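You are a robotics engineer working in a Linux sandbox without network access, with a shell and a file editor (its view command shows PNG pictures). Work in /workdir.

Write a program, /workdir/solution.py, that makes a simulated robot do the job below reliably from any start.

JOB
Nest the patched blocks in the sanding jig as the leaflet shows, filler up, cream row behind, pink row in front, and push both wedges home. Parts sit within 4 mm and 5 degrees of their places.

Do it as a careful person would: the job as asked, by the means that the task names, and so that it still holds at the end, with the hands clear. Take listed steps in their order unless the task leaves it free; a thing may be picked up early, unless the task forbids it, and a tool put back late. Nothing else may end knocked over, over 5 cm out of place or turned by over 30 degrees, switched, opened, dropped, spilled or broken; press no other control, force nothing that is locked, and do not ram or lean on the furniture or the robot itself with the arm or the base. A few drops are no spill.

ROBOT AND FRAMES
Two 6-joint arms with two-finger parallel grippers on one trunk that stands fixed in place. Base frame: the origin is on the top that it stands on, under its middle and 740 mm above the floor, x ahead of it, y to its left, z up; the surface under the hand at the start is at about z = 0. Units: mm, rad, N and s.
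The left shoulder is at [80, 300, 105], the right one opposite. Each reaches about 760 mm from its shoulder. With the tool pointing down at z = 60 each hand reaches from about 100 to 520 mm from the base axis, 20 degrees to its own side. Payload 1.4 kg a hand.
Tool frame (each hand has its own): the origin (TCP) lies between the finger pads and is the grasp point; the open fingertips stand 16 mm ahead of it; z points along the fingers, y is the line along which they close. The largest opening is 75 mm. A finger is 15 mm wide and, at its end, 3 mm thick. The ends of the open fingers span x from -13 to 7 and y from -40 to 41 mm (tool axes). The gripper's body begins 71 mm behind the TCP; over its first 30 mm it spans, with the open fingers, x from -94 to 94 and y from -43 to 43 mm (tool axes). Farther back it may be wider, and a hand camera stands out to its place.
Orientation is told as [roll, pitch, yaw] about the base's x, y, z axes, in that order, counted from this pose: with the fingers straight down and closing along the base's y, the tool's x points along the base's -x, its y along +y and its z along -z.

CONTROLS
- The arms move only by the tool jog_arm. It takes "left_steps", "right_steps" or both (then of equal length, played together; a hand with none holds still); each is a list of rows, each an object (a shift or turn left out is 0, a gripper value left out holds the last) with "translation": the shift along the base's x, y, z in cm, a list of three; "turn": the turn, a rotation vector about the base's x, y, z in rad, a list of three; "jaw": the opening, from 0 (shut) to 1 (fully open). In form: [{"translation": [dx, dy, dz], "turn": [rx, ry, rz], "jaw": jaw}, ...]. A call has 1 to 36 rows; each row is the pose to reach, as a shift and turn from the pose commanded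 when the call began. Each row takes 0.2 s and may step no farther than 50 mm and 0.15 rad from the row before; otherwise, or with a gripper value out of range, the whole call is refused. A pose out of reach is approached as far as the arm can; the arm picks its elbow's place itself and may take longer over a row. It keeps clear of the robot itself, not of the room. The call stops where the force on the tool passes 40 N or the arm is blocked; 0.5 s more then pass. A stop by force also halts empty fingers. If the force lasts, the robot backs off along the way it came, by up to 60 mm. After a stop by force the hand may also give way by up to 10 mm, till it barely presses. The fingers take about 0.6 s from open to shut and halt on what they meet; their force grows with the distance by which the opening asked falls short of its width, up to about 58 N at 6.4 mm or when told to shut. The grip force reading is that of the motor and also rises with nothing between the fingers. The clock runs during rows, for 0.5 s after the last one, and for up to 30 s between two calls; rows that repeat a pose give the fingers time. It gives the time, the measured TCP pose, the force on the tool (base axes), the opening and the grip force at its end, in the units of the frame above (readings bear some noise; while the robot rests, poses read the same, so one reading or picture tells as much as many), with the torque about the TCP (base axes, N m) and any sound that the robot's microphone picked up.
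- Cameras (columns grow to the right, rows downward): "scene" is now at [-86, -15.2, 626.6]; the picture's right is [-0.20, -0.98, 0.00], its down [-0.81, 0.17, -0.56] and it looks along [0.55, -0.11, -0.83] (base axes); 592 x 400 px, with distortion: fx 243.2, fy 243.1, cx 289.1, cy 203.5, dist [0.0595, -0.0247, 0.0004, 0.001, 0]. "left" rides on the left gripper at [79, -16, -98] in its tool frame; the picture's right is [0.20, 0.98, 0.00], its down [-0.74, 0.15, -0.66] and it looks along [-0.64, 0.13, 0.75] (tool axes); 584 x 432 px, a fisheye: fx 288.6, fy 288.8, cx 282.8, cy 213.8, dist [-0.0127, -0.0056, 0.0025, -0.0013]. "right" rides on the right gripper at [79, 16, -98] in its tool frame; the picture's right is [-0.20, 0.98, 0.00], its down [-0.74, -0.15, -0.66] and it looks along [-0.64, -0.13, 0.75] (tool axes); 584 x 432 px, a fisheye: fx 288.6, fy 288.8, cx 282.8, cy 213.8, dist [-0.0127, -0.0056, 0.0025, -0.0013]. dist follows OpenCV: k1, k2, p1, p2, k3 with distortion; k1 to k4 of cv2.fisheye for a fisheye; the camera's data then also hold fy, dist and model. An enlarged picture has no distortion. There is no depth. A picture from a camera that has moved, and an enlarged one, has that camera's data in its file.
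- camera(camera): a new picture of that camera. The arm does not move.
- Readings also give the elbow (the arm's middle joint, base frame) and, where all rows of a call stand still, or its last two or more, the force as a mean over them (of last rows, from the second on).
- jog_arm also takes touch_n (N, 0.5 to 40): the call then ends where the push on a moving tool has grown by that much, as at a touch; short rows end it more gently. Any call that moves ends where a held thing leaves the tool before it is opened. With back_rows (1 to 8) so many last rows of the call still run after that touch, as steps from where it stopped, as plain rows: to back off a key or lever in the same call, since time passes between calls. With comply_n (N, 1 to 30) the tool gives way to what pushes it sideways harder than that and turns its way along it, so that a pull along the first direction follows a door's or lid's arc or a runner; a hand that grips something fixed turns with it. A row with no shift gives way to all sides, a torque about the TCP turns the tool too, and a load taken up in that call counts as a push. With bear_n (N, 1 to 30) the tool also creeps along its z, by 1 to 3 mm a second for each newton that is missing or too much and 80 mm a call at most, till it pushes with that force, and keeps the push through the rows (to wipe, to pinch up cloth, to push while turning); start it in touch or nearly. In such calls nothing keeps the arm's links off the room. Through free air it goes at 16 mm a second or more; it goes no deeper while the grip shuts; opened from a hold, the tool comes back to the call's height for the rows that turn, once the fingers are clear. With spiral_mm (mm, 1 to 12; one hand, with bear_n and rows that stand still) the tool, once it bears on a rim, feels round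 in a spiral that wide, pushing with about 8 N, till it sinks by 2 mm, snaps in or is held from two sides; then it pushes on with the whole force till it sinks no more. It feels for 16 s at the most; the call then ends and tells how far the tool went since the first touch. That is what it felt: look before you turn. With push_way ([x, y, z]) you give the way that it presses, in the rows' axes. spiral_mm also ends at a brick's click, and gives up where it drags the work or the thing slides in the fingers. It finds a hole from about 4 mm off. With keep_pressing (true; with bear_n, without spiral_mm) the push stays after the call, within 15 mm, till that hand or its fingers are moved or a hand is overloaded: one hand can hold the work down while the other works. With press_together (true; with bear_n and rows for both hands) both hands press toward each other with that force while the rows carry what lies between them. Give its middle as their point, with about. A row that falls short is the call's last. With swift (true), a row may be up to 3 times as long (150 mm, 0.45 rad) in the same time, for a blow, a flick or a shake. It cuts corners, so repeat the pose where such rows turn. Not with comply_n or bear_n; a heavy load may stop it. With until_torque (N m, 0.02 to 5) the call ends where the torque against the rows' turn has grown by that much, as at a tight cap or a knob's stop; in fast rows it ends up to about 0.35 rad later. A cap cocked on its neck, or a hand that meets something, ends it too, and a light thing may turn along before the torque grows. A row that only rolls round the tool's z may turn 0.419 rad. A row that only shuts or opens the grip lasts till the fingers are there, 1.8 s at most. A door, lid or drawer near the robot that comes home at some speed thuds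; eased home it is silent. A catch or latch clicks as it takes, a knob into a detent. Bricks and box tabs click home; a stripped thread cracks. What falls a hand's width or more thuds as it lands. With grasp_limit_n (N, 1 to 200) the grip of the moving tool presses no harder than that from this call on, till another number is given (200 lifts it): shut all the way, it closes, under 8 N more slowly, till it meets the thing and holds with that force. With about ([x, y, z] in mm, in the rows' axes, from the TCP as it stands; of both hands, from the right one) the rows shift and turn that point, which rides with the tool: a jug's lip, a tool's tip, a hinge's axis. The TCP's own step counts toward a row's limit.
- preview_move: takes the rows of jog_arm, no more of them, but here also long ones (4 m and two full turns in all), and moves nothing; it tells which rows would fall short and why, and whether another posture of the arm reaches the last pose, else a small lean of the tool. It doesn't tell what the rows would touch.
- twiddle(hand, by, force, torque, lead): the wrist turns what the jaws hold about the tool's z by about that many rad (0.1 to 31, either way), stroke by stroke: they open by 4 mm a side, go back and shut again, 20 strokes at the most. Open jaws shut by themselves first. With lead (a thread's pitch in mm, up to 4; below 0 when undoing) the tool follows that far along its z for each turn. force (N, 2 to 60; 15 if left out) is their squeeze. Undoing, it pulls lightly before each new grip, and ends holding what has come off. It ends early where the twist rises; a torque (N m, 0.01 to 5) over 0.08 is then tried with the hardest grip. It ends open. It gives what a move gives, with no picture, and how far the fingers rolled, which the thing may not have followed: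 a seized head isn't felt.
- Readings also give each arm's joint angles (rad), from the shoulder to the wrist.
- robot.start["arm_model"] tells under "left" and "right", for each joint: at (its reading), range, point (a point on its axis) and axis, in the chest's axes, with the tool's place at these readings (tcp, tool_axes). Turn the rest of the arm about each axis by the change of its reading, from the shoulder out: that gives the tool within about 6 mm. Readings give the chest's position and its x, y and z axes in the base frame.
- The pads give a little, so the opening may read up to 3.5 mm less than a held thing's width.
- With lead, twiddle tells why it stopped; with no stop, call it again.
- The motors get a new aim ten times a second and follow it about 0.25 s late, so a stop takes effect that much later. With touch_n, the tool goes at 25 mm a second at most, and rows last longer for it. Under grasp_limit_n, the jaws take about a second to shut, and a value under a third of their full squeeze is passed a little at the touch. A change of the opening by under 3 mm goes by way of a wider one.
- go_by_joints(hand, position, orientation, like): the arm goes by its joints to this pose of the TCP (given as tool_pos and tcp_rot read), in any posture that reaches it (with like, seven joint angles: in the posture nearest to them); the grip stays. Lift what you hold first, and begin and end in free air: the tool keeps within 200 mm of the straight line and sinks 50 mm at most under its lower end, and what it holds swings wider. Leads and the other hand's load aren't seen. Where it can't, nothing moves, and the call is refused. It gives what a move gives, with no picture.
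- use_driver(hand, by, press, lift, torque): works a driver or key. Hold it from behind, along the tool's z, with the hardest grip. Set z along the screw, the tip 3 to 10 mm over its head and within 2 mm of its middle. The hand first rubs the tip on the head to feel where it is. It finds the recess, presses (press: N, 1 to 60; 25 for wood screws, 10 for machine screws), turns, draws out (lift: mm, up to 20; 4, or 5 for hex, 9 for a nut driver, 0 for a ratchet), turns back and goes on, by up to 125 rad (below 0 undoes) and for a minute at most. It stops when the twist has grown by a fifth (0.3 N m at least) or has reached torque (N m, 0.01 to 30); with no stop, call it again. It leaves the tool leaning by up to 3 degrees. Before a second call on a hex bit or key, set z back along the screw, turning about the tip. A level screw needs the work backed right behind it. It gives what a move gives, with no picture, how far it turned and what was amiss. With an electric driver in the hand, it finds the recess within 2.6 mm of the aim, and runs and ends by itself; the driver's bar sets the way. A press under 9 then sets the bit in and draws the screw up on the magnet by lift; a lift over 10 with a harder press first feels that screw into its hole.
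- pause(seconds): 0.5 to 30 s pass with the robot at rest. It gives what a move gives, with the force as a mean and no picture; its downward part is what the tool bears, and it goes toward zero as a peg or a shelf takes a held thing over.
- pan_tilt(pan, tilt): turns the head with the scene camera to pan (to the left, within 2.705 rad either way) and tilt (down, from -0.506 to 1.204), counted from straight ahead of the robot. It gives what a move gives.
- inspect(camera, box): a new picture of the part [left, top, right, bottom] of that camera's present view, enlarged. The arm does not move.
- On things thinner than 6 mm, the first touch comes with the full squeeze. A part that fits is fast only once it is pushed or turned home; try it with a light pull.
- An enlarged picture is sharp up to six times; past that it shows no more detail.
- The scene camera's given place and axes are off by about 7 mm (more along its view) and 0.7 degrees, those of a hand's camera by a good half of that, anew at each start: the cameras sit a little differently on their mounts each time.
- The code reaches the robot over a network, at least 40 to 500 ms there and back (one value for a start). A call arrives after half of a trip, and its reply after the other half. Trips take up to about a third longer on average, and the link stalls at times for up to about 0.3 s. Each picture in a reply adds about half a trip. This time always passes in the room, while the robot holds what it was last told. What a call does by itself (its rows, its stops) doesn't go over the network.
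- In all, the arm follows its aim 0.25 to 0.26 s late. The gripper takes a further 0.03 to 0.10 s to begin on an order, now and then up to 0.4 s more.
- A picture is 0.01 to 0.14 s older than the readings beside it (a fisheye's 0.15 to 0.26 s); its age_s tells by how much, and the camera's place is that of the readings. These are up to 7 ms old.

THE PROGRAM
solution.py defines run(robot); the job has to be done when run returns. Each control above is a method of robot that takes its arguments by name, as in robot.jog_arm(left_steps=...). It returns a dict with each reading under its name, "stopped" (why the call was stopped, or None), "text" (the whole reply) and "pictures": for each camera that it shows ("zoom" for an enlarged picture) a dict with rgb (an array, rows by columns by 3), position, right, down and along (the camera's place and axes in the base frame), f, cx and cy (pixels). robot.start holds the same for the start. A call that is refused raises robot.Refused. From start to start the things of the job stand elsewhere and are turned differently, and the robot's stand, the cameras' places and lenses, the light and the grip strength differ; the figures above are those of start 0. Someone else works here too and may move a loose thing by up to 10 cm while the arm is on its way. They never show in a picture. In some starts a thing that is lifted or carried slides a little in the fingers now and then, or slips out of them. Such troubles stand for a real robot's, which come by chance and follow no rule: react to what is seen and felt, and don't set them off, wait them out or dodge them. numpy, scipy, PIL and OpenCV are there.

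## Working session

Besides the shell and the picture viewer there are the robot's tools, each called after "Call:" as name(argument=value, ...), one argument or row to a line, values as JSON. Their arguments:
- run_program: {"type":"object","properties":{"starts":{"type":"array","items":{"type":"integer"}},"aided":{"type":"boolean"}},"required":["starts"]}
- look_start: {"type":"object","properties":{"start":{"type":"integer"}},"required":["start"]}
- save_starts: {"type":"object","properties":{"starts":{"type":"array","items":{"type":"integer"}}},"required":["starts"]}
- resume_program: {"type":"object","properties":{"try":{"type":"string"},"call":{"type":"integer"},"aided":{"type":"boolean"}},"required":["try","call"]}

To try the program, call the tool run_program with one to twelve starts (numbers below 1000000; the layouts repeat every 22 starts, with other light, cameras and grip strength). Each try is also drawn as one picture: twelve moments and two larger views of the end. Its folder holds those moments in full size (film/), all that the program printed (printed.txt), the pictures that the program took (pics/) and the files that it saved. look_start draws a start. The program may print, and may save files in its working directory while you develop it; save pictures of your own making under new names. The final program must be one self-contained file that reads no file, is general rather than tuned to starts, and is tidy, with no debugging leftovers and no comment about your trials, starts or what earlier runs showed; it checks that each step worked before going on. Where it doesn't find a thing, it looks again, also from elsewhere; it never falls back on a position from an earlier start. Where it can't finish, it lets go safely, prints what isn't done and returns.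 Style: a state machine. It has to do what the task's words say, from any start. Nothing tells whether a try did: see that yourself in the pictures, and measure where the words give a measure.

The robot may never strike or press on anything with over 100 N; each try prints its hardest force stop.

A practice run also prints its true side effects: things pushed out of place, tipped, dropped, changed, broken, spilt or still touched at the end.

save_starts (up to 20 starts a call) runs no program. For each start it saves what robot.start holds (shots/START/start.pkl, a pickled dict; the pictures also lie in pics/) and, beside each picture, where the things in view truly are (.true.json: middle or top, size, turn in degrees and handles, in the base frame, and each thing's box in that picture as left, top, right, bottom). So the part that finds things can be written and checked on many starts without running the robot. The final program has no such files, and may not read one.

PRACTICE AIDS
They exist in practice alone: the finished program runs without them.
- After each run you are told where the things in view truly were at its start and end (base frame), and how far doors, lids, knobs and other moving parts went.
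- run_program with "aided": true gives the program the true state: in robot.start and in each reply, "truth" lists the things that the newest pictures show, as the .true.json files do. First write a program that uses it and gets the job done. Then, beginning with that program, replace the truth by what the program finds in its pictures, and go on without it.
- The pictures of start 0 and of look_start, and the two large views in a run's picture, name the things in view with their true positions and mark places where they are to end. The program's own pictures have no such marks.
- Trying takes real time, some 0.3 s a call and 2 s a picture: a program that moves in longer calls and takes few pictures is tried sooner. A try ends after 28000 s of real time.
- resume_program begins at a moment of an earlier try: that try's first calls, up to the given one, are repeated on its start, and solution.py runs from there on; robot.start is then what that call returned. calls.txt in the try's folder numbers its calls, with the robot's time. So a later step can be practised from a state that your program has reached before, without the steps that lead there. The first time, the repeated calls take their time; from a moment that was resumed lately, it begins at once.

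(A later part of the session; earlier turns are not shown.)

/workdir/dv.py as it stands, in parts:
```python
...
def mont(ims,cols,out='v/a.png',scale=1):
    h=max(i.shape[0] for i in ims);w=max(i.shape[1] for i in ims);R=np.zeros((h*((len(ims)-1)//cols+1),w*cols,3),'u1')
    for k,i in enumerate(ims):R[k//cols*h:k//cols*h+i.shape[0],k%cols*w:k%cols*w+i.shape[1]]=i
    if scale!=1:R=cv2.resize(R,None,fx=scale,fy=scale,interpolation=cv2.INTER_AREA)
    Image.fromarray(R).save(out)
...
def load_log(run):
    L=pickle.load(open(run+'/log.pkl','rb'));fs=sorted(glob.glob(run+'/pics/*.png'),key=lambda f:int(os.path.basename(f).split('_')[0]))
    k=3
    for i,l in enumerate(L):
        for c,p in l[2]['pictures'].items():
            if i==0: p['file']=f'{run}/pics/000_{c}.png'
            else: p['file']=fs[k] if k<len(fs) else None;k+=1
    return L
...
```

Call:
run_program(
  starts=[0,2,5,7,10,15,19],
)

```text
start 0: the program ran to its end; ended at 947 s after 366 calls; force stops 0; side effects: none; picture: runs/015_start0/film.png
truly, at the start (base frame, mm): patched cream block middle [240.0, 245.0, 16.0], turned -109.0 degrees; patched cream block middle [339.0, 340.0, 16.0], turned -102.0 degrees; patched cream block middle [341.0, -294.0, 16.0], turned -65.0 degrees; patched cream block middle [508.0, 249.0, 16.0], turned 137.0 degrees; patched cream block middle [560.0, -449.0, 16.0], turned -130.0 degrees; patched pink block middle [249.0, -268.0, 16.0], turned 74.0 degrees; patched pink block middle [200.0, 355.0, 16.0], turned 73.0 degrees; patched pink block middle [414.0, -470.0, 16.0], turned -29.0 degrees; patched pink block middle [412.0, 231.0, 16.0], turned 97.0 degrees; patched pink block middle [443.0, -357.0, 16.0], turned 63.0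 degrees; patched pink block middle [427.0, 361.0, 16.0], turned -65.0 degrees; clamp bar middle [119.0, 9.0, 10.0], turned -95.0 degrees; clamp bar middle [239.0, -13.0, 10.0], turned -87.0 degrees; red wedge middle [570.0, 103.0, 12.0], turned -96.0 degrees; red wedge middle [530.0, -320.0, 12.0], turned -70.0 degrees; leaflet middle [713.0, -109.0, 133.0], turned -92.0 degrees
truly, at the end (base frame, mm): patched cream block middle [462.0, 36.0, 34.0], turned -90.0 degrees; patched cream block middle [462.0, -114.0, 34.0], turned 90.0 degrees; patched cream block middle [462.0, 85.0, 34.0], turned 90.0 degrees; patched cream block middle [462.0, -165.0, 34.0], turned -90.0 degrees; patched cream block middle [462.0, -15.0, 34.0], turned 90.0 degrees; patched cream block middle [462.0, -65.0, 34.0], turned -90.0 degrees; patched pink block middle [406.0, -165.0, 34.0], turned -90.0 degrees; patched pink block middle [406.0, 36.0, 34.0], turned -90.0 degrees; patched pink block middle [406.0, -116.0, 34.0], turned 90.0 degrees; patched pink block middle [406.0, -13.0, 34.0], turned 90.0 degrees; patched pink block middle [406.0, -65.0, 34.0], turned -90.0 degrees; patched pink block middle [406.0, 85.0, 34.0], turned 90.0 degrees; clamp bar middle [378.0, -40.0, 28.0], turned -90.0 degrees; clamp bar middle [434.0, -41.0, 28.0], turned -90.0 degrees; red wedge middle [349.0, -112.0, 30.0], turned -90.0 degrees; red wedge middle [349.0, 57.0, 30.0], turned -90.0 degrees
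done: all parts sit in their places
calls 367 real 1294 cpu 117

start 2: the program ran to its end; ended at 834 s after 410 calls; force stops 0; side effects: none; picture: runs/015_start2/film.png
truly, at the start (base frame, mm): patched cream block middle [219.0, 435.0, 16.0], turned -99.0 degrees; patched cream block middle [160.0, -180.0, 16.0], turned 93.0 degrees; patched cream block middle [352.0, 615.0, 16.0], turned 104.0 degrees; patched cream block middle [363.0, -91.0, 16.0], turned -94.0 degrees; patched cream block middle [427.0, 427.0, 16.0], turned 93.0 degrees; patched cream block middle [440.0, -247.0, 16.0], turned -90.0 degrees; patched pink block middle [249.0, -138.0, 16.0], turned -99.0 degrees; patched pink block middle [155.0, 495.0, 16.0], turned 88.0 degrees; patched pink block middle [272.0, -251.0, 16.0], turned -22.0 degrees; patched pink block middle [347.0, 422.0, 16.0], turned -132.0 degrees; patched pink block middle [430.0, -109.0, 16.0], turned 72.0 degrees; patched pink block middle [541.0, 494.0, 16.0], turned -105.0 degrees; clamp bar middle [274.0, 116.0, 10.0], turned -89.0 degrees; clamp bar middle [169.0, 158.0, 10.0], turned -82.0 degrees; red wedge middle [552.0, 358.0, 12.0], turned -130.0 degrees; red wedge middle [502.0, -109.0, 12.0], turned -97.0 degrees
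truly, at the end (base frame, mm): patched cream block middle [462.0, 236.0, 34.0], turned -90.0 degrees; patched cream block middle [462.0, 84.0, 34.0], turned 90.0 degrees; patched cream block middle [462.0, 285.0, 34.0], turned 90.0 degrees; patched cream block middle [462.0, 135.0, 34.0], turned -90.0 degrees; patched cream block middle [462.0, 187.0, 34.0], turned 90.0 degrees; patched cream block middle [462.0, 35.0, 34.0], turned -90.0 degrees; patched pink block middle [406.0, 35.0, 34.0], turned -90.0 degrees; patched pink block middle [406.0, 135.0, 34.0], turned -90.0 degrees; patched pink block middle [406.0, 84.0, 34.0], turned 90.0 degrees; patched pink block middle [406.0, 236.0, 34.0], turned -90.0 degrees; patched pink block middle [406.0, 285.0, 34.0], turned 90.0 degrees; patched pink block middle [406.0, 186.0, 34.0], turned 90.0 degrees; clamp bar middle [434.0, 161.0, 28.0], turned 90.0 degrees; clamp bar middle [378.0, 161.0, 28.0], turned -90.0 degrees; red wedge middle [349.0, 258.0, 30.0], turned -90.0 degrees; red wedge middle [349.0, 87.0, 30.0], turned -90.0 degrees
carry: the left arm was stopped: stopped in row 22 (left hand): the held thing left the tool; the commanded pose is now the measured one
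grasp: the left arm was stopped: stopped in row 8 (left hand): the held thing left the tool; the commanded pose is now the measured one
release: the bar doesn't lie where it was put
done: all parts sit in their places
calls 411 real 1234 cpu 127

start 5: the program ran to its end; ended at 1805 s after 690 calls; force stops 0; side effects: none; picture: runs/015_start5/film.png
truly, at the start (base frame, mm): patched cream block middle [194.0, 69.0, 16.0], turned -87.0 degrees; patched cream block middle [128.0, -423.0, 16.0], turned 106.0 degrees; patched cream block middle [317.0, 252.0, 16.0], turned 85.0 degrees; patched cream block middle [331.0, -382.0, 16.0], turned -83.0 degrees; patched cream block middle [405.0, 130.0, 16.0], turned 91.0 degrees; patched cream block middle [495.0, -548.0, 16.0], turned -73.0 degrees; patched pink block middle [232.0, -446.0, 16.0], turned -99.0 degrees; patched pink block middle [210.0, 210.0, 16.0], turned 57.0 degrees; patched pink block middle [260.0, -562.0, 16.0], turned -75.0 degrees; patched pink block middle [290.0, 90.0, 16.0], turned 118.0 degrees; patched pink block middle [445.0, -438.0, 16.0], turned 74.0 degrees; patched pink block middle [473.0, 263.0, 16.0], turned -109.0 degrees; clamp bar middle [238.0, -163.0, 10.0], turned 76.0 degrees; clamp bar middle [115.0, -73.0, 10.0], turned 92.0 degrees; red wedge middle [536.0, 100.0, 12.0], turned -130.0 degrees; red wedge middle [612.0, -363.0, 12.0], turned -164.0 degrees
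truly, at the end (base frame, mm): patched cream block middle [462.0, -64.0, 34.0], turned -90.0 degrees; patched cream block middle [462.0, -114.0, 34.0], turned 90.0 degrees; patched cream block middle [462.0, -165.0, 34.0], turned -90.0 degrees; patched cream block middle [462.0, -265.0, 34.0], turned -90.0 degrees; patched cream block middle [462.0, -15.0, 34.0], turned 90.0 degrees; patched cream block middle [462.0, -214.0, 34.0], turned 90.0 degrees; patched pink block middle [406.0, -161.0, 34.0], turned -90.0 degrees; patched pink block middle [406.0, -63.0, 34.0], turned -90.0 degrees; patched pink block middle [406.0, -265.0, 34.0], turned -90.0 degrees; patched pink block middle [406.0, -112.0, 34.0], turned 90.0 degrees; patched pink block middle [406.0, -216.0, 34.0], turned 90.0 degrees; patched pink block middle [406.0, -15.0, 34.0], turned 90.0 degrees; clamp bar middle [378.0, -140.0, 28.0], turned 90.0 degrees; clamp bar middle [434.0, -139.0, 28.0], turned 90.0 degrees; red wedge middle [536.0, 100.0, 12.0], turned -130.0 degrees; red wedge middle [612.0, -363.0, 12.0], turned -164.0 degrees
release: the pink block doesn't lie where it was put
choose: no part in sight can be brought to be the pink block 4 from the left
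choose: no part in sight can be brought to be the pink block 4 from the left
choose: no part in sight can be brought to be the pink block 4 from the left
choose: no part in sight can be brought to be the pink block 4 from the left
choose: no part in sight can be brought to be the pink block 4 from the left
choose: no part in sight can be brought to be the pink block 4 from the left
choose: no part in sight can be brought to be the pink block 4 from the left
choose: no part in sight can be brought to be the pink block 4 from the left
choose: no part in sight can be brought to be the pink block 4 from the left
choose: no part in sight can be brought to be the pink block 4 from the left
not done: pink block 4 from the left, left wedge, right wedge
calls 691 real 2469 cpu 426

start 7: the program ran to its end; ended at 800 s after 372 calls; force stops 0; side effects: none; picture: runs/015_start7/film.png
truly, at the start (base frame, mm): patched cream block middle [183.0, -74.0, 16.0], turned -78.0 degrees; patched cream block middle [184.0, -689.0, 16.0], turned 81.0 degrees; patched cream block middle [292.0, 97.0, 16.0], turned -119.0 degrees; patched cream block middle [300.0, -541.0, 16.0], turned -101.0 degrees; patched cream block middle [381.0, -28.0, 16.0], turned 111.0 degrees; patched cream block middle [420.0, -721.0, 16.0], turned -118.0 degrees; patched pink block middle [213.0, -568.0, 16.0], turned -114.0 degrees; patched pink block middle [175.0, 96.0, 16.0], turned 52.0 degrees; patched pink block middle [251.0, -689.0, 16.0], turned -81.0 degrees; patched pink block middle [276.0, -19.0, 16.0], turned 110.0 degrees; patched pink block middle [494.0, -440.0, 16.0], turned 75.0 degrees; patched pink block middle [435.0, 132.0, 16.0], turned 163.0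 degrees; clamp bar middle [48.0, -549.0, 10.0], turned 68.0 degrees; clamp bar middle [208.0, -332.0, 10.0], turned -90.0 degrees; red wedge middle [457.0, -3.0, 12.0], turned -99.0 degrees; red wedge middle [571.0, -563.0, 12.0], turned -127.0 degrees
truly, at the end (base frame, mm): patched cream block middle [412.0, -415.0, 34.0], turned -90.0 degrees; patched cream block middle [412.0, -366.0, 34.0], turned 90.0 degrees; patched cream block middle [412.0, -215.0, 34.0], turned -90.0 degrees; patched cream block middle [412.0, -316.0, 34.0], turned -90.0 degrees; patched cream block middle [412.0, -166.0, 34.0], turned 90.0 degrees; patched cream block middle [412.0, -266.0, 34.0], turned 90.0 degrees; patched pink block middle [356.0, -214.0, 34.0], turned -90.0 degrees; patched pink block middle [356.0, -414.0, 34.0], turned -90.0 degrees; patched pink block middle [356.0, -265.0, 34.0], turned 90.0 degrees; patched pink block middle [356.0, -314.0, 34.0], turned -90.0 degrees; patched pink block middle [356.0, -365.0, 34.0], turned 90.0 degrees; patched pink block middle [356.0, -165.0, 34.0], turned 90.0 degrees; clamp bar middle [384.0, -289.0, 28.0], turned 90.0 degrees; clamp bar middle [328.0, -289.0, 28.0], turned -90.0 degrees; red wedge middle [299.0, -192.0, 30.0], turned -90.0 degrees; red wedge middle [299.0, -362.0, 30.0], turned -90.0 degrees
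grasp: the pink block is not between the fingers
done: all parts sit in their places
calls 373 real 1184 cpu 136

start 10: the program ran to its end; ended at 1013 s after 455 calls; force stops 0; side effects: none; picture: runs/015_start10/film.png
truly, at the start (base frame, mm): patched cream block middle [230.0, 176.0, 16.0], turned -46.0 degrees; patched cream block middle [149.0, -488.0, 16.0], turned 84.0 degrees; patched cream block middle [362.0, 332.0, 16.0], turned -110.0 degrees; patched cream block middle [319.0, -326.0, 16.0], turned 75.0 degrees; patched cream block middle [419.0, 184.0, 16.0], turned 111.0 degrees; patched cream block middle [429.0, -491.0, 16.0], turned -79.0 degrees; patched pink block middle [209.0, -345.0, 16.0], turned -35.0 degrees; patched pink block middle [210.0, 301.0, 16.0], turned 150.0 degrees; patched pink block middle [286.0, -456.0, 16.0], turned -60.0 degrees; patched pink block middle [337.0, 157.0, 16.0], turned 96.0 degrees; patched pink block middle [399.0, -331.0, 16.0], turned 81.0 degrees; patched pink block middle [502.0, 341.0, 16.0], turned -109.0 degrees; clamp bar middle [92.0, -11.0, 10.0], turned 94.0 degrees; clamp bar middle [208.0, -116.0, 10.0], turned -73.0 degrees; red wedge middle [532.0, 192.0, 12.0], turned -106.0 degrees; red wedge middle [534.0, -368.0, 12.0], turned -71.0 degrees
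truly, at the end (base frame, mm): patched cream block middle [462.0, -15.0, 34.0], turned -90.0 degrees; patched cream block middle [462.0, -165.0, 34.0], turned 90.0 degrees; patched cream block middle [462.0, 34.0, 34.0], turned 90.0 degrees; patched cream block middle [462.0, -116.0, 34.0], turned -90.0 degrees; patched cream block middle [462.0, -65.0, 34.0], turned 90.0 degrees; patched cream block middle [462.0, -214.0, 34.0], turned -90.0 degrees; patched pink block middle [406.0, -66.0, 34.0], turned 90.0 degrees; patched pink block middle [406.0, -116.0, 34.0], turned -90.0 degrees; patched pink block middle [406.0, -215.0, 34.0], turned -90.0 degrees; patched pink block middle [406.0, -166.0, 34.0], turned 90.0 degrees; patched pink block middle [406.0, -15.0, 34.0], turned -90.0 degrees; patched pink block middle [406.0, 35.0, 34.0], turned 90.0 degrees; clamp bar middle [378.0, -90.0, 28.0], turned 90.0 degrees; clamp bar middle [434.0, -90.0, 28.0], turned -90.0 degrees; red wedge middle [349.0, -162.0, 30.0], turned -90.0 degrees; red wedge middle [349.0, 7.0, 30.0], turned -90.0 degrees
grasp: the right arm doesn't reach
grasp: the right arm doesn't reach
grasp: the right arm doesn't reach
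done: all parts sit in their places
calls 456 real 1447 cpu 162

start 15: the program ran to its end; ended at 1731 s after 641 calls; force stops 0; side effects: none; picture: runs/015_start15/film.png
truly, at the start (base frame, mm): patched cream block middle [474.0, 445.0, 16.0], turned 36.0 degrees; patched cream block middle [89.0, 70.0, 16.0], turned 57.0 degrees; patched cream block middle [229.0, -51.0, 16.0], turned -124.0 degrees; patched cream block middle [666.0, 289.0, 16.0], turned 54.0 degrees; patched cream block middle [260.0, -223.0, 16.0], turned -156.0 degrees; patched pink block middle [138.0, 3.0, 16.0], turned -151.0 degrees; patched pink block middle [613.0, 496.0, 16.0], turned 73.0 degrees; patched pink block middle [70.0, -86.0, 16.0], turned -112.0 degrees; patched pink block middle [648.0, 373.0, 16.0], turned 50.0 degrees; patched pink block middle [343.0, -131.0, 16.0], turned -152.0 degrees; patched pink block middle [790.0, 376.0, 16.0], turned -133.0 degrees; clamp bar middle [247.0, 310.0, 10.0], turned 33.0 degrees; clamp bar middle [306.0, 222.0, 10.0], turned -131.0 degrees; red wedge middle [771.0, 228.0, 12.0], turned -111.0 degrees; red wedge middle [396.0, -238.0, 12.0], turned 72.0 degrees; leaflet middle [671.0, -108.0, 133.0], turned -131.0 degrees
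truly, at the end (base frame, mm): patched cream block middle [564.0, 123.0, 34.0], turned -135.0 degrees; patched cream block middle [527.0, 86.0, 34.0], turned 45.0 degrees; patched cream block middle [491.0, 51.0, 34.0], turned -135.0 degrees; patched cream block middle [599.0, 157.0, 34.0], turned 45.0 degrees; patched cream block middle [457.0, 15.0, 34.0], turned 45.0 degrees; patched cream block middle [422.0, -18.0, 34.0], turned -135.0 degrees; patched pink block middle [489.0, 127.0, 34.0], turned 45.0 degrees; patched pink block middle [558.0, 196.0, 34.0], turned 45.0 degrees; patched pink block middle [417.0, 57.0, 34.0], turned 45.0 degrees; patched pink block middle [452.0, 93.0, 34.0], turned -137.0 degrees; patched pink block middle [381.0, 24.0, 34.0], turned -134.0 degrees; patched pink block middle [523.0, 162.0, 34.0], turned -135.0 degrees; clamp bar middle [444.0, 131.0, 28.0], turned 42.0 degrees; clamp bar middle [490.0, 89.0, 28.0], turned 45.0 degrees; red wedge middle [771.0, 228.0, 12.0], turned -111.0 degrees; red wedge middle [396.0, -238.0, 12.0], turned 72.0 degrees
release: the pink block doesn't lie where it was put
push: the front bar is not home
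push: the front bar is not home
push: the front bar is not home
push: the front bar is not home
push: the front bar is not home
choose: no part in sight can be brought to be the front bar
choose: no part in sight can be brought to be the front bar
choose: no part in sight can be brought to be the front bar
choose: no part in sight can be brought to be the front bar
choose: no part in sight can be brought to be the front bar
not done: front bar, left wedge, right wedge
calls 642 real 2429 cpu 435

start 19: the program ran to its end; ended at 1378 s after 638 calls; force stops 0; side effects: none; picture: runs/015_start19/film.png
truly, at the start (base frame, mm): patched cream block middle [120.0, -40.0, 16.0], turned -21.0 degrees; patched cream block middle [437.0, -471.0, 16.0], turned 136.0 degrees; patched cream block middle [139.0, 122.0, 16.0], turned -89.0 degrees; patched cream block middle [585.0, -321.0, 16.0], turned -27.0 degrees; patched cream block middle [303.0, 112.0, 16.0], turned 141.0 degrees; patched cream block middle [775.0, -375.0, 16.0], turned -47.0 degrees; patched pink block middle [525.0, -371.0, 16.0], turned -67.0 degrees; patched pink block middle [43.0, 79.0, 16.0], turned 140.0 degrees; patched pink block middle [231.0, 64.0, 16.0], turned 148.0 degrees; patched pink block middle [687.0, -313.0, 16.0], turned 145.0 degrees; patched pink block middle [255.0, 234.0, 16.0], turned -17.0 degrees; clamp bar middle [285.0, -294.0, 10.0], turned -32.0 degrees; clamp bar middle [320.0, -170.0, 10.0], turned -44.0 degrees; red wedge middle [410.0, 175.0, 12.0], turned -72.0 degrees; red wedge middle [727.0, -216.0, 12.0], turned -53.0 degrees; leaflet middle [724.0, 53.0, 133.0], turned -51.0 degrees
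truly, at the end (base frame, mm): patched cream block middle [550.0, -108.0, 34.0], turned 135.0 degrees; patched cream block middle [585.0, -143.0, 34.0], turned -45.0 degrees; patched cream block middle [443.0, -1.0, 34.0], turned -45.0 degrees; patched cream block middle [514.0, -73.0, 34.0], turned -45.0 degrees; patched cream block middle [408.0, 33.0, 34.0], turned 135.0 degrees; patched cream block middle [478.0, -37.0, 34.0], turned 135.0 degrees; patched pink block middle [369.0, -6.0, 34.0], turned 135.0 degrees; patched pink block middle [475.0, -113.0, 34.0], turned -45.0 degrees; patched pink block middle [545.0, -183.0, 34.0], turned -45.0 degrees; patched pink block middle [439.0, -76.0, 34.0], turned 135.0 degrees; patched pink block middle [510.0, -148.0, 34.0], turned 135.0 degrees; patched pink block middle [404.0, -41.0, 34.0], turned -45.0 degrees; clamp bar middle [437.0, -114.0, 28.0], turned 135.0 degrees; clamp bar middle [476.0, -75.0, 28.0], turned 135.0 degrees; red wedge middle [347.0, -66.0, 30.0], turned -45.0 degrees; red wedge middle [468.0, -186.0, 30.0], turned -45.0 degrees
set_down: the right arm is held back
done: all parts sit in their places
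calls 639 real 1947 cpu 251
```

View /workdir/runs/015_start0/film.png

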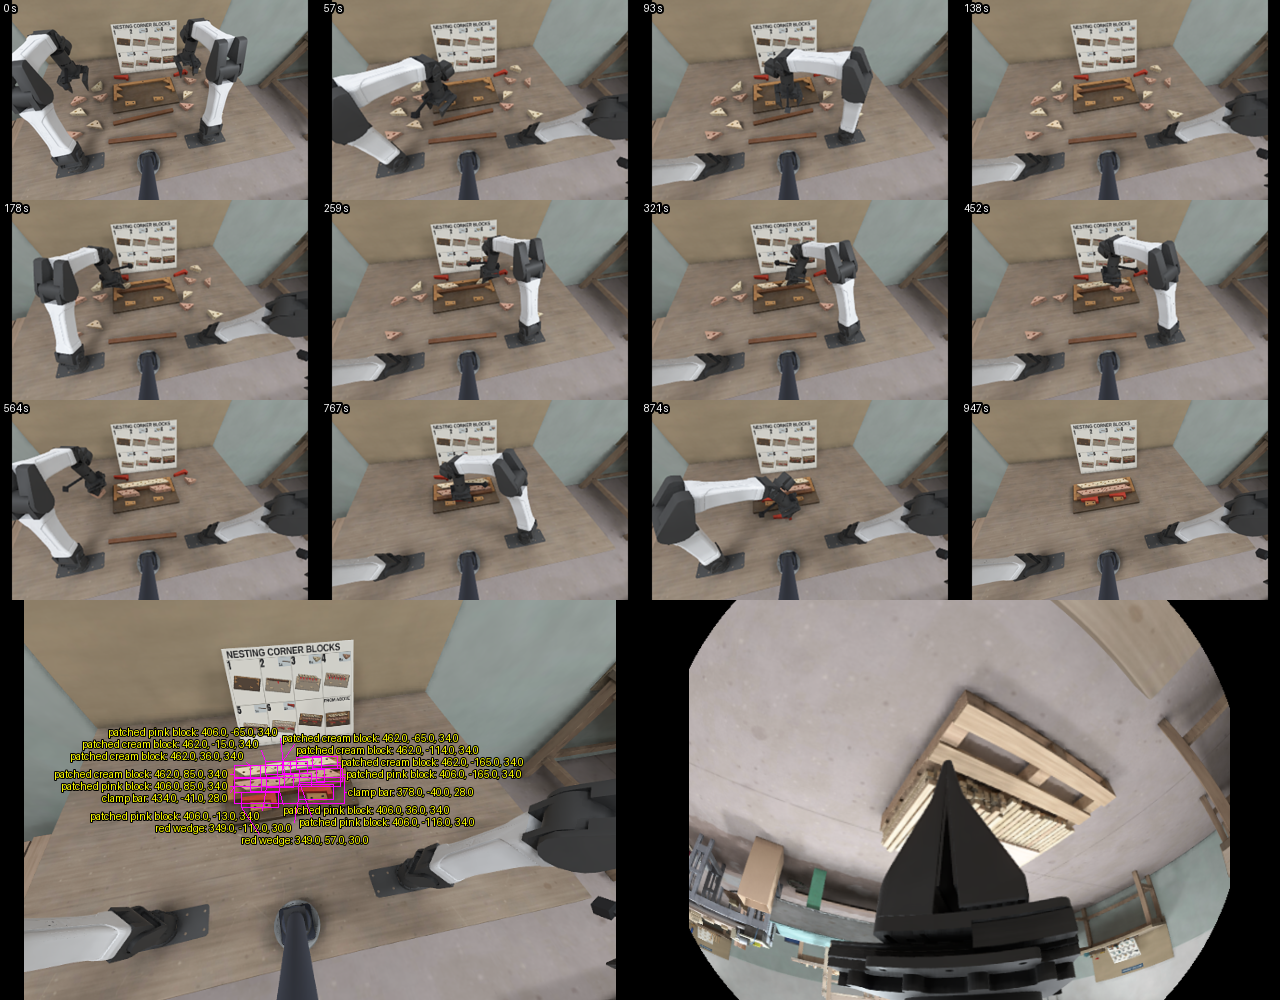

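```bash
cd /workdir; for s in 0 2 7 10 19 5 15; do echo == $s; grep -h "INSPECT\|PUSHED" runs/015_start$s/trace.txt | cut -c1-330 | uniq | head -14; done
```

```text
== 0
[279] PUSHED 2.96 [ 2.96 -0.23  1.21  0.    5.73 -1.28]
[285] INSPECT [(-0.3, -0.7, -0.0), (0.0, 0.6, -0.0), (-0.1, 1.2, -0.3), (-0.4, -0.4, -0.1), (-0.1, 0.1, 0.3), (-0.2, -0.8, 0.1), (-0.0, 0.4, -0.0), (-1.4, -1.7, -0.3), (-0.8, -2.2, -0.3), (-0.1, 0.6, -0.1), (-0.4, 1.7, -0.5), (-0.3, 1.8, -0.1), (-0.6, -0.7, -0.6), (-0.7, -0.2, -0.2)]
[305] PUSHED 5.79 [-0.92  5.8   1.35 -2.87 -0.12  0.66]
[360] PUSHED 5.70 [ 1.49  5.69  0.15 -3.63 -0.73  0.88]
[366] INSPECT [(-0.3, -0.7, -0.0), (0.0, 0.6, -0.0), (-0.0, -0.3, 0.2), (-0.4, -0.4, -0.1), (-0.3, 0.7, -0.0), (-0.2, -0.8, 0.1), (-0.0, 0.4, -0.0), (-0.5, -0.9, -0.2), (-0.2, -1.4, -0.1), (-0.1, 0.8, -0.1), (-0.3, 0.6, -0.0), (-0.1, 2.0, 0.0), (-0.4, -0.5, 0.1), (-0.3, 0.0, 0.0), (-0.3, 1.5, -0.3), (-0.2, 3.0, -0.2)]
== 2
[353] PUSHED 3.44 [ 3.44  1.42  0.89 -0.42  4.7   1.25]
[360] INSPECT [(-0.2, 0.4, -0.0), (0.1, 0.8, 0.1), (-0.2, 2.0, -0.2), (-0.4, -1.1, -0.3), (-0.2, -2.4, -0.1), (-0.3, -0.4, -0.1), (-0.0, 2.1, -0.3), (-0.6, -0.7, -0.2), (-0.4, -1.6, -0.1), (-0.2, 0.2, -0.1), (-0.3, 1.2, -0.2), (-0.0, 1.2, -0.1), (-0.4, -0.1, -0.1), (-0.3, 0.8, -0.0)]
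[381] PUSHED 6.02 [ 0.05  6.02  0.27 -2.95 -0.19  1.49]
[404] PUSHED 4.85 [-0.07  4.85 -0.19 -3.39 -0.15  1.2 ]
[410] INSPECT [(-0.1, 0.5, -0.0), (0.2, 0.8, 0.0), (-0.1, 2.0, -0.2), (-0.2, -1.0, -0.3), (-0.2, -2.3, -0.0), (-0.2, -0.4, -0.2), (0.1, 2.1, -0.1), (-0.4, -0.7, -0.3), (-0.2, -1.5, -0.1), (-0.1, 0.2, -0.1), (-0.1, 1.3, -0.2), (0.1, 1.2, -0.1), (-0.2, -0.1, -0.1), (-0.1, 0.8, -0.0), (0.2, 2.8, -0.1), (-0.1, 1.3, -0.3)]
== 7
[304] PUSHED 2.55 [2.56 1.56 0.32 0.2  5.89 1.15]
[310] INSPECT [(-0.2, 0.8, -0.0), (0.1, -0.2, 0.1), (-0.0, 0.6, -0.2), (-0.1, -0.3, -0.2), (0.1, -1.3, 0.1), (-0.3, -1.0, -0.0), (0.0, -0.9, 0.1), (-0.4, -0.6, 0.2), (-0.1, -0.9, 0.0), (0.0, 0.8, 0.1), (-0.7, 2.1, -0.1), (-0.3, 0.3, 0.5), (-0.4, 0.6, 0.4), (-0.5, 0.7, 0.1)]
[330] PUSHED 5.48 [ 1.33  5.47  1.07 -4.35 -0.7   0.98]
[366] PUSHED 4.54 [ 1.16  4.54  0.82 -4.34  0.39  0.88]
[372] INSPECT [(-0.2, 0.8, -0.0), (0.1, -0.2, 0.1), (-0.1, 0.5, -0.1), (-0.1, -0.2, -0.2), (0.2, -1.3, 0.1), (-0.3, -1.0, -0.0), (0.1, -0.9, 0.1), (-0.2, -0.7, 0.0), (-0.0, -0.9, -0.1), (0.1, 0.9, 0.2), (-0.0, 1.8, -0.2), (0.1, 0.4, 0.0), (-0.3, 0.6, 0.1), (-0.1, 0.9, -0.0), (0.1, 3.2, -0.2), (0.2, 3.2, -0.0)]
== 10
[370] PUSHED 3.85 [ 3.86  0.9  -0.18  0.54  4.94 -0.78]
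[377] INSPECT [(-0.3, 0.5, -0.1), (0.1, -0.1, 0.1), (-0.1, 0.7, -0.3), (-0.7, 0.2, -0.1), (-0.1, 0.6, 0.0), (-0.4, -1.2, -0.1), (-0.0, 0.1, -0.1), (-0.9, -1.5, -0.0), (-0.4, -2.3, -0.3), (0.2, 0.3, -0.1), (-0.4, 0.2, -0.2), (-0.1, -0.7, -0.1), (-0.5, -1.3, -0.1), (-0.4, 0.4, -0.1)]
[399] PUSHED 6.02 [-0.53  6.02 -1.94 -3.89 -0.74  0.95]
[449] PUSHED 5.89 [ 0.56  5.89 -1.04 -4.81 -1.05  1.23]
[455] INSPECT [(-0.0, 0.2, -0.0), (0.1, -0.0, 0.0), (0.1, -0.6, 0.1), (-0.2, 0.2, -0.0), (-0.1, 0.7, 0.0), (-0.1, -1.0, -0.0), (0.1, 0.1, -0.0), (-0.2, -0.9, 0.0), (-0.0, -1.9, -0.1), (0.2, 0.6, 0.0), (-0.2, 0.5, -0.1), (0.2, -0.5, 0.0), (-0.2, -1.1, 0.1), (0.1, 0.6, -0.0), (0.1, 2.3, -0.2), (0.0, 2.5, -0.3)]
== 19
[579] PUSHED 3.62 [ 2.01  3.1   1.93 -3.42  3.72  1.55]
[585] INSPECT [(-0.3, 0.5, -0.0), (-0.0, 0.7, 0.0), (-0.1, 2.1, -0.1), (-0.3, -0.8, -0.0), (-0.1, -0.1, -0.0), (-0.2, -0.4, -0.1), (0.0, 1.0, 0.0), (-0.3, -0.9, 0.1), (0.0, -0.4, 0.1), (-0.0, 0.7, 0.1), (-0.2, 0.4, 0.0), (-0.0, 0.8, 0.0), (-0.2, -0.6, 0.0), (-0.2, 0.3, -0.0)]
[609] PUSHED 6.09 [-4.11  4.5   0.78 -1.9  -2.56  1.15]
[632] PUSHED 6.33 [-4.08  4.88  0.14 -1.97 -2.78  0.62]
[638] INSPECT [(-0.2, 0.5, -0.0), (-0.0, 0.7, -0.0), (-0.1, 2.1, -0.1), (-0.3, -0.7, -0.0), (-0.2, -1.5, -0.1), (-0.2, -0.3, -0.1), (0.0, 1.0, 0.0), (-0.2, -0.9, 0.0), (0.0, -0.5, 0.0), (0.0, 0.8, 0.1), (-0.2, 1.0, -0.1), (0.0, 0.9, 0.0), (-0.2, -0.6, 0.0), (-0.1, 0.5, -0.0), (-0.0, 2.9, -0.2), (0.1, 2.0, 0.1)]
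== 5
[306] PUSHED 2.93 [ 2.93  1.58 -0.92 -1.07  5.51 -1.  ]
[313] INSPECT [(-0.2, 1.1, -0.0), (0.2, 0.6, -0.0), (0.0, 1.5, -0.3), (-0.2, -0.9, -0.1), (0.2, 0.3, 0.0), (0.0, -0.4, 0.1), (0.2, 1.0, -0.1), (-0.4, -0.9, 0.1), (-0.1, -1.3, -0.1), (0.2, 1.0, -0.0), (-0.6, 2.6, -0.2), (-0.0, 2.5, -0.1), (-0.4, -0.4, 0.1)]
[690] INSPECT [(-0.1, 1.1, -0.0), (0.2, 0.6, -0.0), (0.0, 1.5, -0.3), (-0.2, -0.9, -0.1), (0.2, 0.3, 0.1), (0.0, -0.4, 0.1), (0.2, 1.0, -0.1), (-0.4, -0.9, 0.1), (-0.1, -1.3, -0.0), (0.2, 1.0, -0.0), (-0.5, 1.3, -0.0), (-0.0, 2.4, -0.1), (-0.4, 0.8, 0.1)]
== 15
[512] PUSHED -2.64 [-2.21  1.52  1.6   5.11  4.86 -1.79]
[529] PUSHED -1.59 [-2.27 -0.03  1.42  5.86  6.25 -2.06]
[546] PUSHED -0.47 [-2.04 -1.38  4.21  6.81  7.37 -2.22]
[563] PUSHED -0.21 [-1.27 -0.97  3.75  7.02  7.31 -2.41]
[580] PUSHED -0.24 [-1.24 -0.9   3.29  7.04  7.21 -2.41]
[641] INSPECT [(-0.5, -0.4, -0.2), (0.2, 0.3, -0.2), (0.1, 0.8, -0.3), (-0.7, -0.6, -0.3), (-0.0, -2.2, -0.1), (-0.4, -2.1, -0.2), (-0.1, -0.7, -0.1), (-3.3, 0.2, 1.2), (-1.2, -0.4, 0.1), (-0.0, -1.9, -0.3), (-0.6, 0.0, -0.4), (-0.4, 0.8, -0.1), (-2.5, -0.0, -2.4), (-6.6, -3.6, -2.9)]
```

```bash
cd /workdir && grep -n "TROUBLE" runs/015_start5/trace.txt | head -3; awk '/PLAN pink block 4/{f=1} f' runs/015_start5/trace.txt | grep -v "send\|STATE\|track cream\|track wedge" | cut -c1-170 | head -120
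```

```text
676:[273] TROUBLE the pink block doesn't lie where it was put
878:[346] TROUBLE no part in sight can be brought to be the pink block 4 from the left
939:[380] TROUBLE no part in sight can be brought to be the pink block 4 from the left
[252] PLAN pink block 4 from the left approach right pink [-248.45 -305.88  -98.85] [-74.   -24.85 -90.  ] 51.80 [ -0.69 233.77  38.88  -1.04   0.     0.09] [  0.36 379.1
[254] locate right 0.97 18.09 [-0.23  0.64  0.12  0.07  0.02  0.01] exp [0.95 0.97 0.66] left [1.03 1.1  0.94 0.29 0.29 0.26]
[254] track pink [-248.46 -306.53  -99.04] [-0.01 -0.66 -0.19] 1.00 115.23
[259] held 1.00 1 [ 0.88 -0.75  0.49 -0.02  0.85 -0.13]
[261] held 0.99 1 [-0.13 -0.02  0.13 -0.09 -0.07 -0.07]
[261] locate right 0.95 1075.87 [ 0.43 -1.    0.54 -0.04 -0.06 -0.12] exp [0.93 0.92 0.61] left [0.16 0.18 0.16 0.06 0.05 0.04]
[261] track bar [-46.53   0.42  90.14] [-0.05  0.    0.35] 0.65 77.00
[261] track pink [ -77.03 -124.99  -90.47] [-0.09  0.07  0.16] 1.00 70.70
[261] track pink [-74.64  73.48 -90.35] [-0.16 -0.61 -1.03] 0.88 44.00
[261] track pink [-74.37  25.14  89.9 ] [ 0.19  0.16 -0.08] 1.00 64.20
[261] entry [-4.5 -0.   0. ] [-1.5 -0.   0. ] 3.50
[264] held 0.87 1 [-0.03 -0.04  0.07  0.02 -0.14 -0.03]
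[264] locate right 0.96 948.76 [ 0.07 -1.04  0.33 -0.01 -0.09 -0.2 ] exp [0.94 0.92 0.61] left [0.13 0.15 0.15 0.06 0.05 0.04]
[264] track bar [-46.14   0.41  89.91] [ 0.39 -0.01 -0.23] 0.98 50.00
[264] track pink [ -76.94 -125.75  -90.26] [ 0.1  -0.76  0.22] 1.00 32.80
[264] track pink [-75.59 -75.79  90.74] [0.06 0.2  0.9 ] 1.00 36.80
[264] track pink [-74.9   73.32 -90.23] [-0.27 -0.15  0.12] 0.81 44.00
[264] track pink [-73.97  25.47  89.86] [ 0.4   0.33 -0.04] 1.00 40.20
[264] SEAT 1 0 [-1.45  1.61  7.92  0.69  0.11 -0.04]
[266] held 0.88 1 [-0.08 -0.02  0.03  0.02 -0.1  -0.02]
[266] locate right 0.98 955.06 [ 0.15 -1.01  0.3   0.09 -0.03 -0.2 ] exp [0.93 0.92 0.61] left [0.12 0.15 0.13 0.05 0.04 0.04]
[266] track bar [-46.03   0.41  89.81] [ 0.11 -0.01 -0.1 ] 0.98 65.00
[266] track pink [ -76.89 -125.84  -90.28] [ 0.05 -0.08 -0.02] 1.00 28.00
[266] track pink [-75.62 -75.97  90.99] [-0.02 -0.18  0.25] 1.00 37.40
[266] track pink [-74.94  73.42 -90.19] [-0.03  0.1   0.04] 0.81 44.00
[266] track pink [-73.76  25.77  89.87] [0.2 0.3 0. ] 1.00 40.20
[266] SEAT 1 1 [-1.31  2.23  7.76  1.63  0.2  -0.04]
[268] held 0.87 1 [-0.04 -0.02  0.04  0.01 -0.04 -0.02]
[268] locate right 0.97 946.46 [ 0.19 -0.29  1.16  0.29 -0.08 -0.2 ] exp [0.93 0.92 0.61] left [0.12 0.15 0.13 0.05 0.04 0.04]
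[268] track bar [-45.95   0.4   89.68] [ 0.07 -0.   -0.13] 0.95 58.00
[268] track pink [ -76.73 -125.94  -90.18] [ 0.2  -0.18  0.08] 1.00 22.40
[268] track pink [-75.64 -76.28  90.48] [-0.02 -0.31 -0.51] 0.95 36.60
[268] track pink [-74.97  73.49 -90.2 ] [-0.03  0.07 -0.01] 0.80 45.67
[268] track pink [-73.6   26.03  89.85] [ 0.16  0.26 -0.02] 1.00 40.20
[268] SEAT 1 2 [-1.23  2.68  7.12  2.48  0.37 -0.05]
[270] held 0.89 1 [-0.08 -0.02  0.04  0.02 -0.11 -0.04]
[270] locate right 0.94 932.56 [-0.02  0.31  1.32  0.36 -0.09 -0.17] exp [0.93 0.92 0.61] left [0.14 0.16 0.14 0.06 0.05 0.04]
[270] track bar [-45.88   0.4   89.66] [ 0.07 -0.   -0.02] 1.00 54.00
[270] track pink [ -76.75 -126.02  -90.28] [ 0.18 -0.27 -0.03] 1.00 20.40
[270] track pink [-75.64 -76.35  89.94] [-0.01 -0.07 -0.54] 0.84 36.60
[270] track pink [-75.23  73.98 -90.11] [-0.27  0.49  0.09] 0.80 46.91
[270] track pink [-73.54  26.77  89.95] [0.06 0.74 0.1 ] 1.00 39.80
[270] SEAT 1 3 [-1.02  3.21  6.86  3.06  0.42  0.09]
[273] locate right 0.86 1034.87 [-0.09  1.04 -0.11  0.04 -0.07  0.16] exp [0.92 0.92 0.61] left [0.18 0.2  0.16 0.06 0.05 0.04]
[273] track bar [-46.2    0.4   88.98] [-0.32  0.01 -0.68] 0.82 77.85
[273] track pink [ -76.95 -125.74  -90.35] [-0.01  0.01 -0.09] 0.98 61.40
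[273] track pink [-75.55 -76.01  89.89] [ 0.1   0.34 -0.04] 0.97 68.00
[273] track pink [-76.59  75.29 -89.94] [-1.36  1.31  0.16] 0.89 47.00
[273] track pink [-75.43  27.68  89.78] [-1.88  0.91 -0.17] 1.00 65.20
[273] track pink [-74.59 -22.19 -90.25] [ 0.42 -0.54 -0.33] 0.35 93.50
[273] TROUBLE the pink block doesn't lie where it was put
[284] track bar [-241.66  -22.93   76.27] [0.02 0.02 0.  ] 1.00 697.36
[284] track bar [-45.92   1.23  89.97] [0.28 0.83 0.98] 0.99 270.40
[284] track pink [ -76.83 -124.93  -90.4 ] [ 0.12  0.82 -0.05] 0.95 308.11
[284] track pink [-75.36 -75.73  90.  ] [0.19 0.28 0.11] 0.96 252.61
[284] track pink [-73.76 125.22  89.92] [ 0.26 -0.32  0.05] 0.99 459.22
[284] track pink [-76.64  76.36 -89.68] [-0.04  1.07  0.26] 0.97 295.96
[284] track pink [-75.13  27.73  89.61] [ 0.29  0.05 -0.18] 0.95 202.62
[284] track pink [-72.3  -23.52 -89.49] [ 2.71 -1.88  0.43] 0.59 215.12
[284] track pink [-72.26 -23.83 -89.88] [1.74 1.02 0.12] 0.62 215.13
[284] redness [-0.07 -0.06 -0.06 -0.06 -0.05 -0.03  0.08  0.09  0.09  0.1   0.11  0.11]
[284] redness [-0.07 -0.06 -0.06 -0.06 -0.05 -0.03  0.08  0.09  0.09  0.1   0.11  0.11]
[284] PLAN front bar approach right bar [-241.66  -22.93   76.27] [-113.    0.   90.] 36 [  0.61 228.65  24.45   0.72   0.    -0.09] [  0.45 351.92  42.45   1.12  -0.    
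[287] locate right 0.88 802.73 [-0.23 -0.19  0.61  0.07 -0.01 -0.17] exp [0.95 0.95 0.64] left [0.34 0.58 0.58 0.1  0.1  0.12]
[287] track bar [-46.     1.23  89.67] [-0.08  0.   -0.3 ] 1.00 2.00
[287] track bar [-242.34  -23.56   76.21] [-0.68 -0.62 -0.06] 1.00 88.77
[292] held 0.83 3 [0.38 0.38 4.1  0.14 0.16 0.12]
[294] held 0.81 1 [-0.06 -0.11 -0.63  0.03 -0.09  0.13]
[294] locate right 0.91 905.95 [0.01 0.75 0.28 0.01 0.12 0.02] exp [0.93 0.94 0.61] left [0.24 0.27 0.24 0.09 0.1  0.06]
[294] track bar [-46.04   1.23  89.98] [-0.12  0.    0.01] 1.00 68.00
[294] track pink [-75.47 -75.75  89.73] [-0.11 -0.03 -0.27] 1.00 90.20
[294] track pink [-75.39  28.14  89.74] [-0.26  0.42  0.13] 1.00 55.20
[294] track pink [-72.26 -24.16 -90.41] [-0.   -0.32 -0.53] 0.57 97.84
[297] held 1.00 1 [-0.05  0.05 -0.05  0.03 -0.21  0.11]
[297] locate right 0.88 766.83 [-0.09 -0.17  0.07 -0.14  0.05  0.06] exp [0.94 0.93 0.61] left [0.17 0.19 0.17 0.08 0.09 0.06]
[297] track bar [-46.1    1.23  89.93] [-0.06  0.   -0.05] 1.00 54.00
[297] track pink [ -76.76 -124.8   -90.25] [0.07 0.12 0.14] 0.87 37.20
[297] track pink [-75.51 -75.77  89.75] [-0.04 -0.02  0.02] 0.95 118.50
[297] track pink [-75.34  28.27  89.59] [ 0.05  0.13 -0.15] 1.00 38.20
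[297] track pink [-72.2  -24.1  -90.32] [ 0.06 -0.27 -0.44] 0.37 103.60
[297] SEAT 1 0 [-2.05 -0.47 -0.52 -1.7   0.02 -0.4 ]
[299] held 1.00 1 [-0.03  0.03 -0.02  0.01 -0.12 -0.03]
[299] locate right 0.88 753.31 [-0.22 -0.23  0.13 -0.11  0.05 -0.02] exp [0.94 0.93 0.61] left [0.17 0.19 0.18 0.08 0.09 0.05]
[299] track bar [-46.09   1.23  89.93] [ 0.01 -0.   -0.  ] 1.00 54.00
[299] track pink [ -76.79 -124.79  -90.24] [-0.03  0.01  0.01] 0.87 37.20
[299] track pink [-75.53 -75.77  89.75] [-0.01  0.    0.01] 0.96 118.50
[299] track pink [-75.32  28.28  89.58] [ 0.02  0.01 -0.01] 1.00 38.20
[299] track pink [-72.2  -24.06 -90.32] [ 0.06 -0.23 -0.44] 0.38 103.60
[299] SEAT 1 1 [-1.79 -0.44  0.   -1.66  0.14 -0.34]
[302] locate right 0.81 939.87 [ 0.55 -0.45  0.05  0.07  0.07 -0.07] exp [0.92 0.93 0.61] left [0.25 0.27 0.26 0.09 0.1  0.05]
[302] track bar [-46.08   1.23  89.92] [ 0.01 -0.   -0.01] 1.00 65.00
[302] track pink [ -76.7  -124.91  -90.17] [ 0.09 -0.12  0.07] 0.87 26.72
[302] track pink [-75.56 -75.78  89.68] [-0.03 -0.01 -0.08] 0.96 107.60
[302] track pink [-73.71 126.13  89.91] [ 0.05  0.91 -0.01] 0.76 8.82
[302] track pink [-76.68  76.18 -89.8 ] [-0.04 -0.18 -0.12] 0.99 55.76
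[302] track pink [-73.85  27.86  89.88] [ 1.47 -0.42  0.3 ] 0.83 51.20
[302] track pink [-71.6  -23.42 -90.26] [ 0.66  0.41 -0.37] 0.37 107.92
[302] track bar [-115.59   -0.43   89.91] [-0.8   0.    0.25] 1.00 77.27
[302] PLAN front bar push right bar [-115.59   -0.43   89.91] [  0.49 331.38  41.     1.08  -0.     0.  ] [  0.46 348.79  41.     1.11  -0.     0.  ] [-115.59   -0.43   8
[304] locate right 0.88 1042.17 [ 0.39 -0.09 -0.26 -0.1   0.03 -0.16] exp [0.93 0.93 0.61] left [0.25 0.27 0.27 0.08 0.11 0.06]
[304] track bar [-46.02   1.23  89.9 ] [ 0.06 -0.   -0.02] 1.00 80.00
[304] track pink [-75.5  -75.78  89.74] [ 0.05 -0.01  0.06] 0.94 118.36
[304] track pink [-76.74  76.96 -89.35] [-0.06  0.77  0.45] 0.94 32.00
[304] track pink [-73.86  28.26  89.8 ] [-0.01  0.4  -0.08] 0.88 116.50
[304] track pink [-72.44 -22.63 -88.15] [-0.19  1.2   1.73] 0.39 116.50
[304] track bar [-115.39   -0.44   90.04] [ 0.2  -0.    0.13] 1.00 93.10
[306] PUSHED 2.93 [ 2.93  1.58 -0.92 -1.07  5.51 -1.  ]
[308] locate right 0.75 1090.40 [ 0.28 -0.07 -0.18  0.11 -0.06 -0.12] exp [0.92 0.93 0.61] left [0.34 0.32 0.27 0.09 0.12 0.06]
[308] track bar [-46.11   1.23  89.92] [-0.09  0.    0.02] 1.00 72.00
[308] track pink [-74.12 -75.64  89.82] [1.38 0.15 0.08] 0.98 106.67
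[308] track pink [-76.04  76.35 -90.13] [ 0.7  -0.61 -0.78] 0.83 24.50
[308] track pink [-73.96  27.23  89.9 ] [-0.1  -1.04  0.1 ] 0.90 105.20
[308] track pink [-71.53 -24.17 -89.75] [ 0.73 -0.34  0.13] 0.41 108.92
[308] track bar [-102.31   -0.     90.11] [-0.31 -0.    0.11] 0.98 85.40
[313] track bar [-46.15   1.08  89.96] [-0.04 -0.16  0.04] 0.99 190.20
[313] track pink [ -74.38 -125.12  -89.95] [ 2.41 -0.33  0.29] 0.99 103.80
[313] track pink [-74.09 -75.85  89.94] [ 0.03 -0.21  0.11] 0.99 159.80
[313] track pink [-73.82 125.27  89.98] [-0.06  0.05  0.06] 0.98 112.20
[313] track pink [-74.57  77.1  -90.23] [ 2.17  0.15 -0.88] 0.97 137.70
[313] track pink [-74.04  27.3   89.93] [-0.08  0.07  0.04] 0.92 204.50
```

```bash
cd /workdir && cat > t_show.py <<'EOF'
"""t_show.py run call,call,... [scale] -> v/a.png"""
from dv import *
L=load_log('runs/'+sys.argv[1]);ims=[]
for k in sys.argv[2].split(','):
    for c,p in L[int(k)][2]['pictures'].items():
        im=(255*(np.array(Image.open(p['file']).convert('RGB'))/255.)**0.8).astype('u1');cv2.putText(im,k,(5,20),0,0.6,(255,255,0),2);ims.append(im)
mont(ims,int(sys.argv[3]) if len(sys.argv)>3 else 2)
EOF
python3 t_show.py 015_start5 270,273,312,313
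```

```text
(no output)
```

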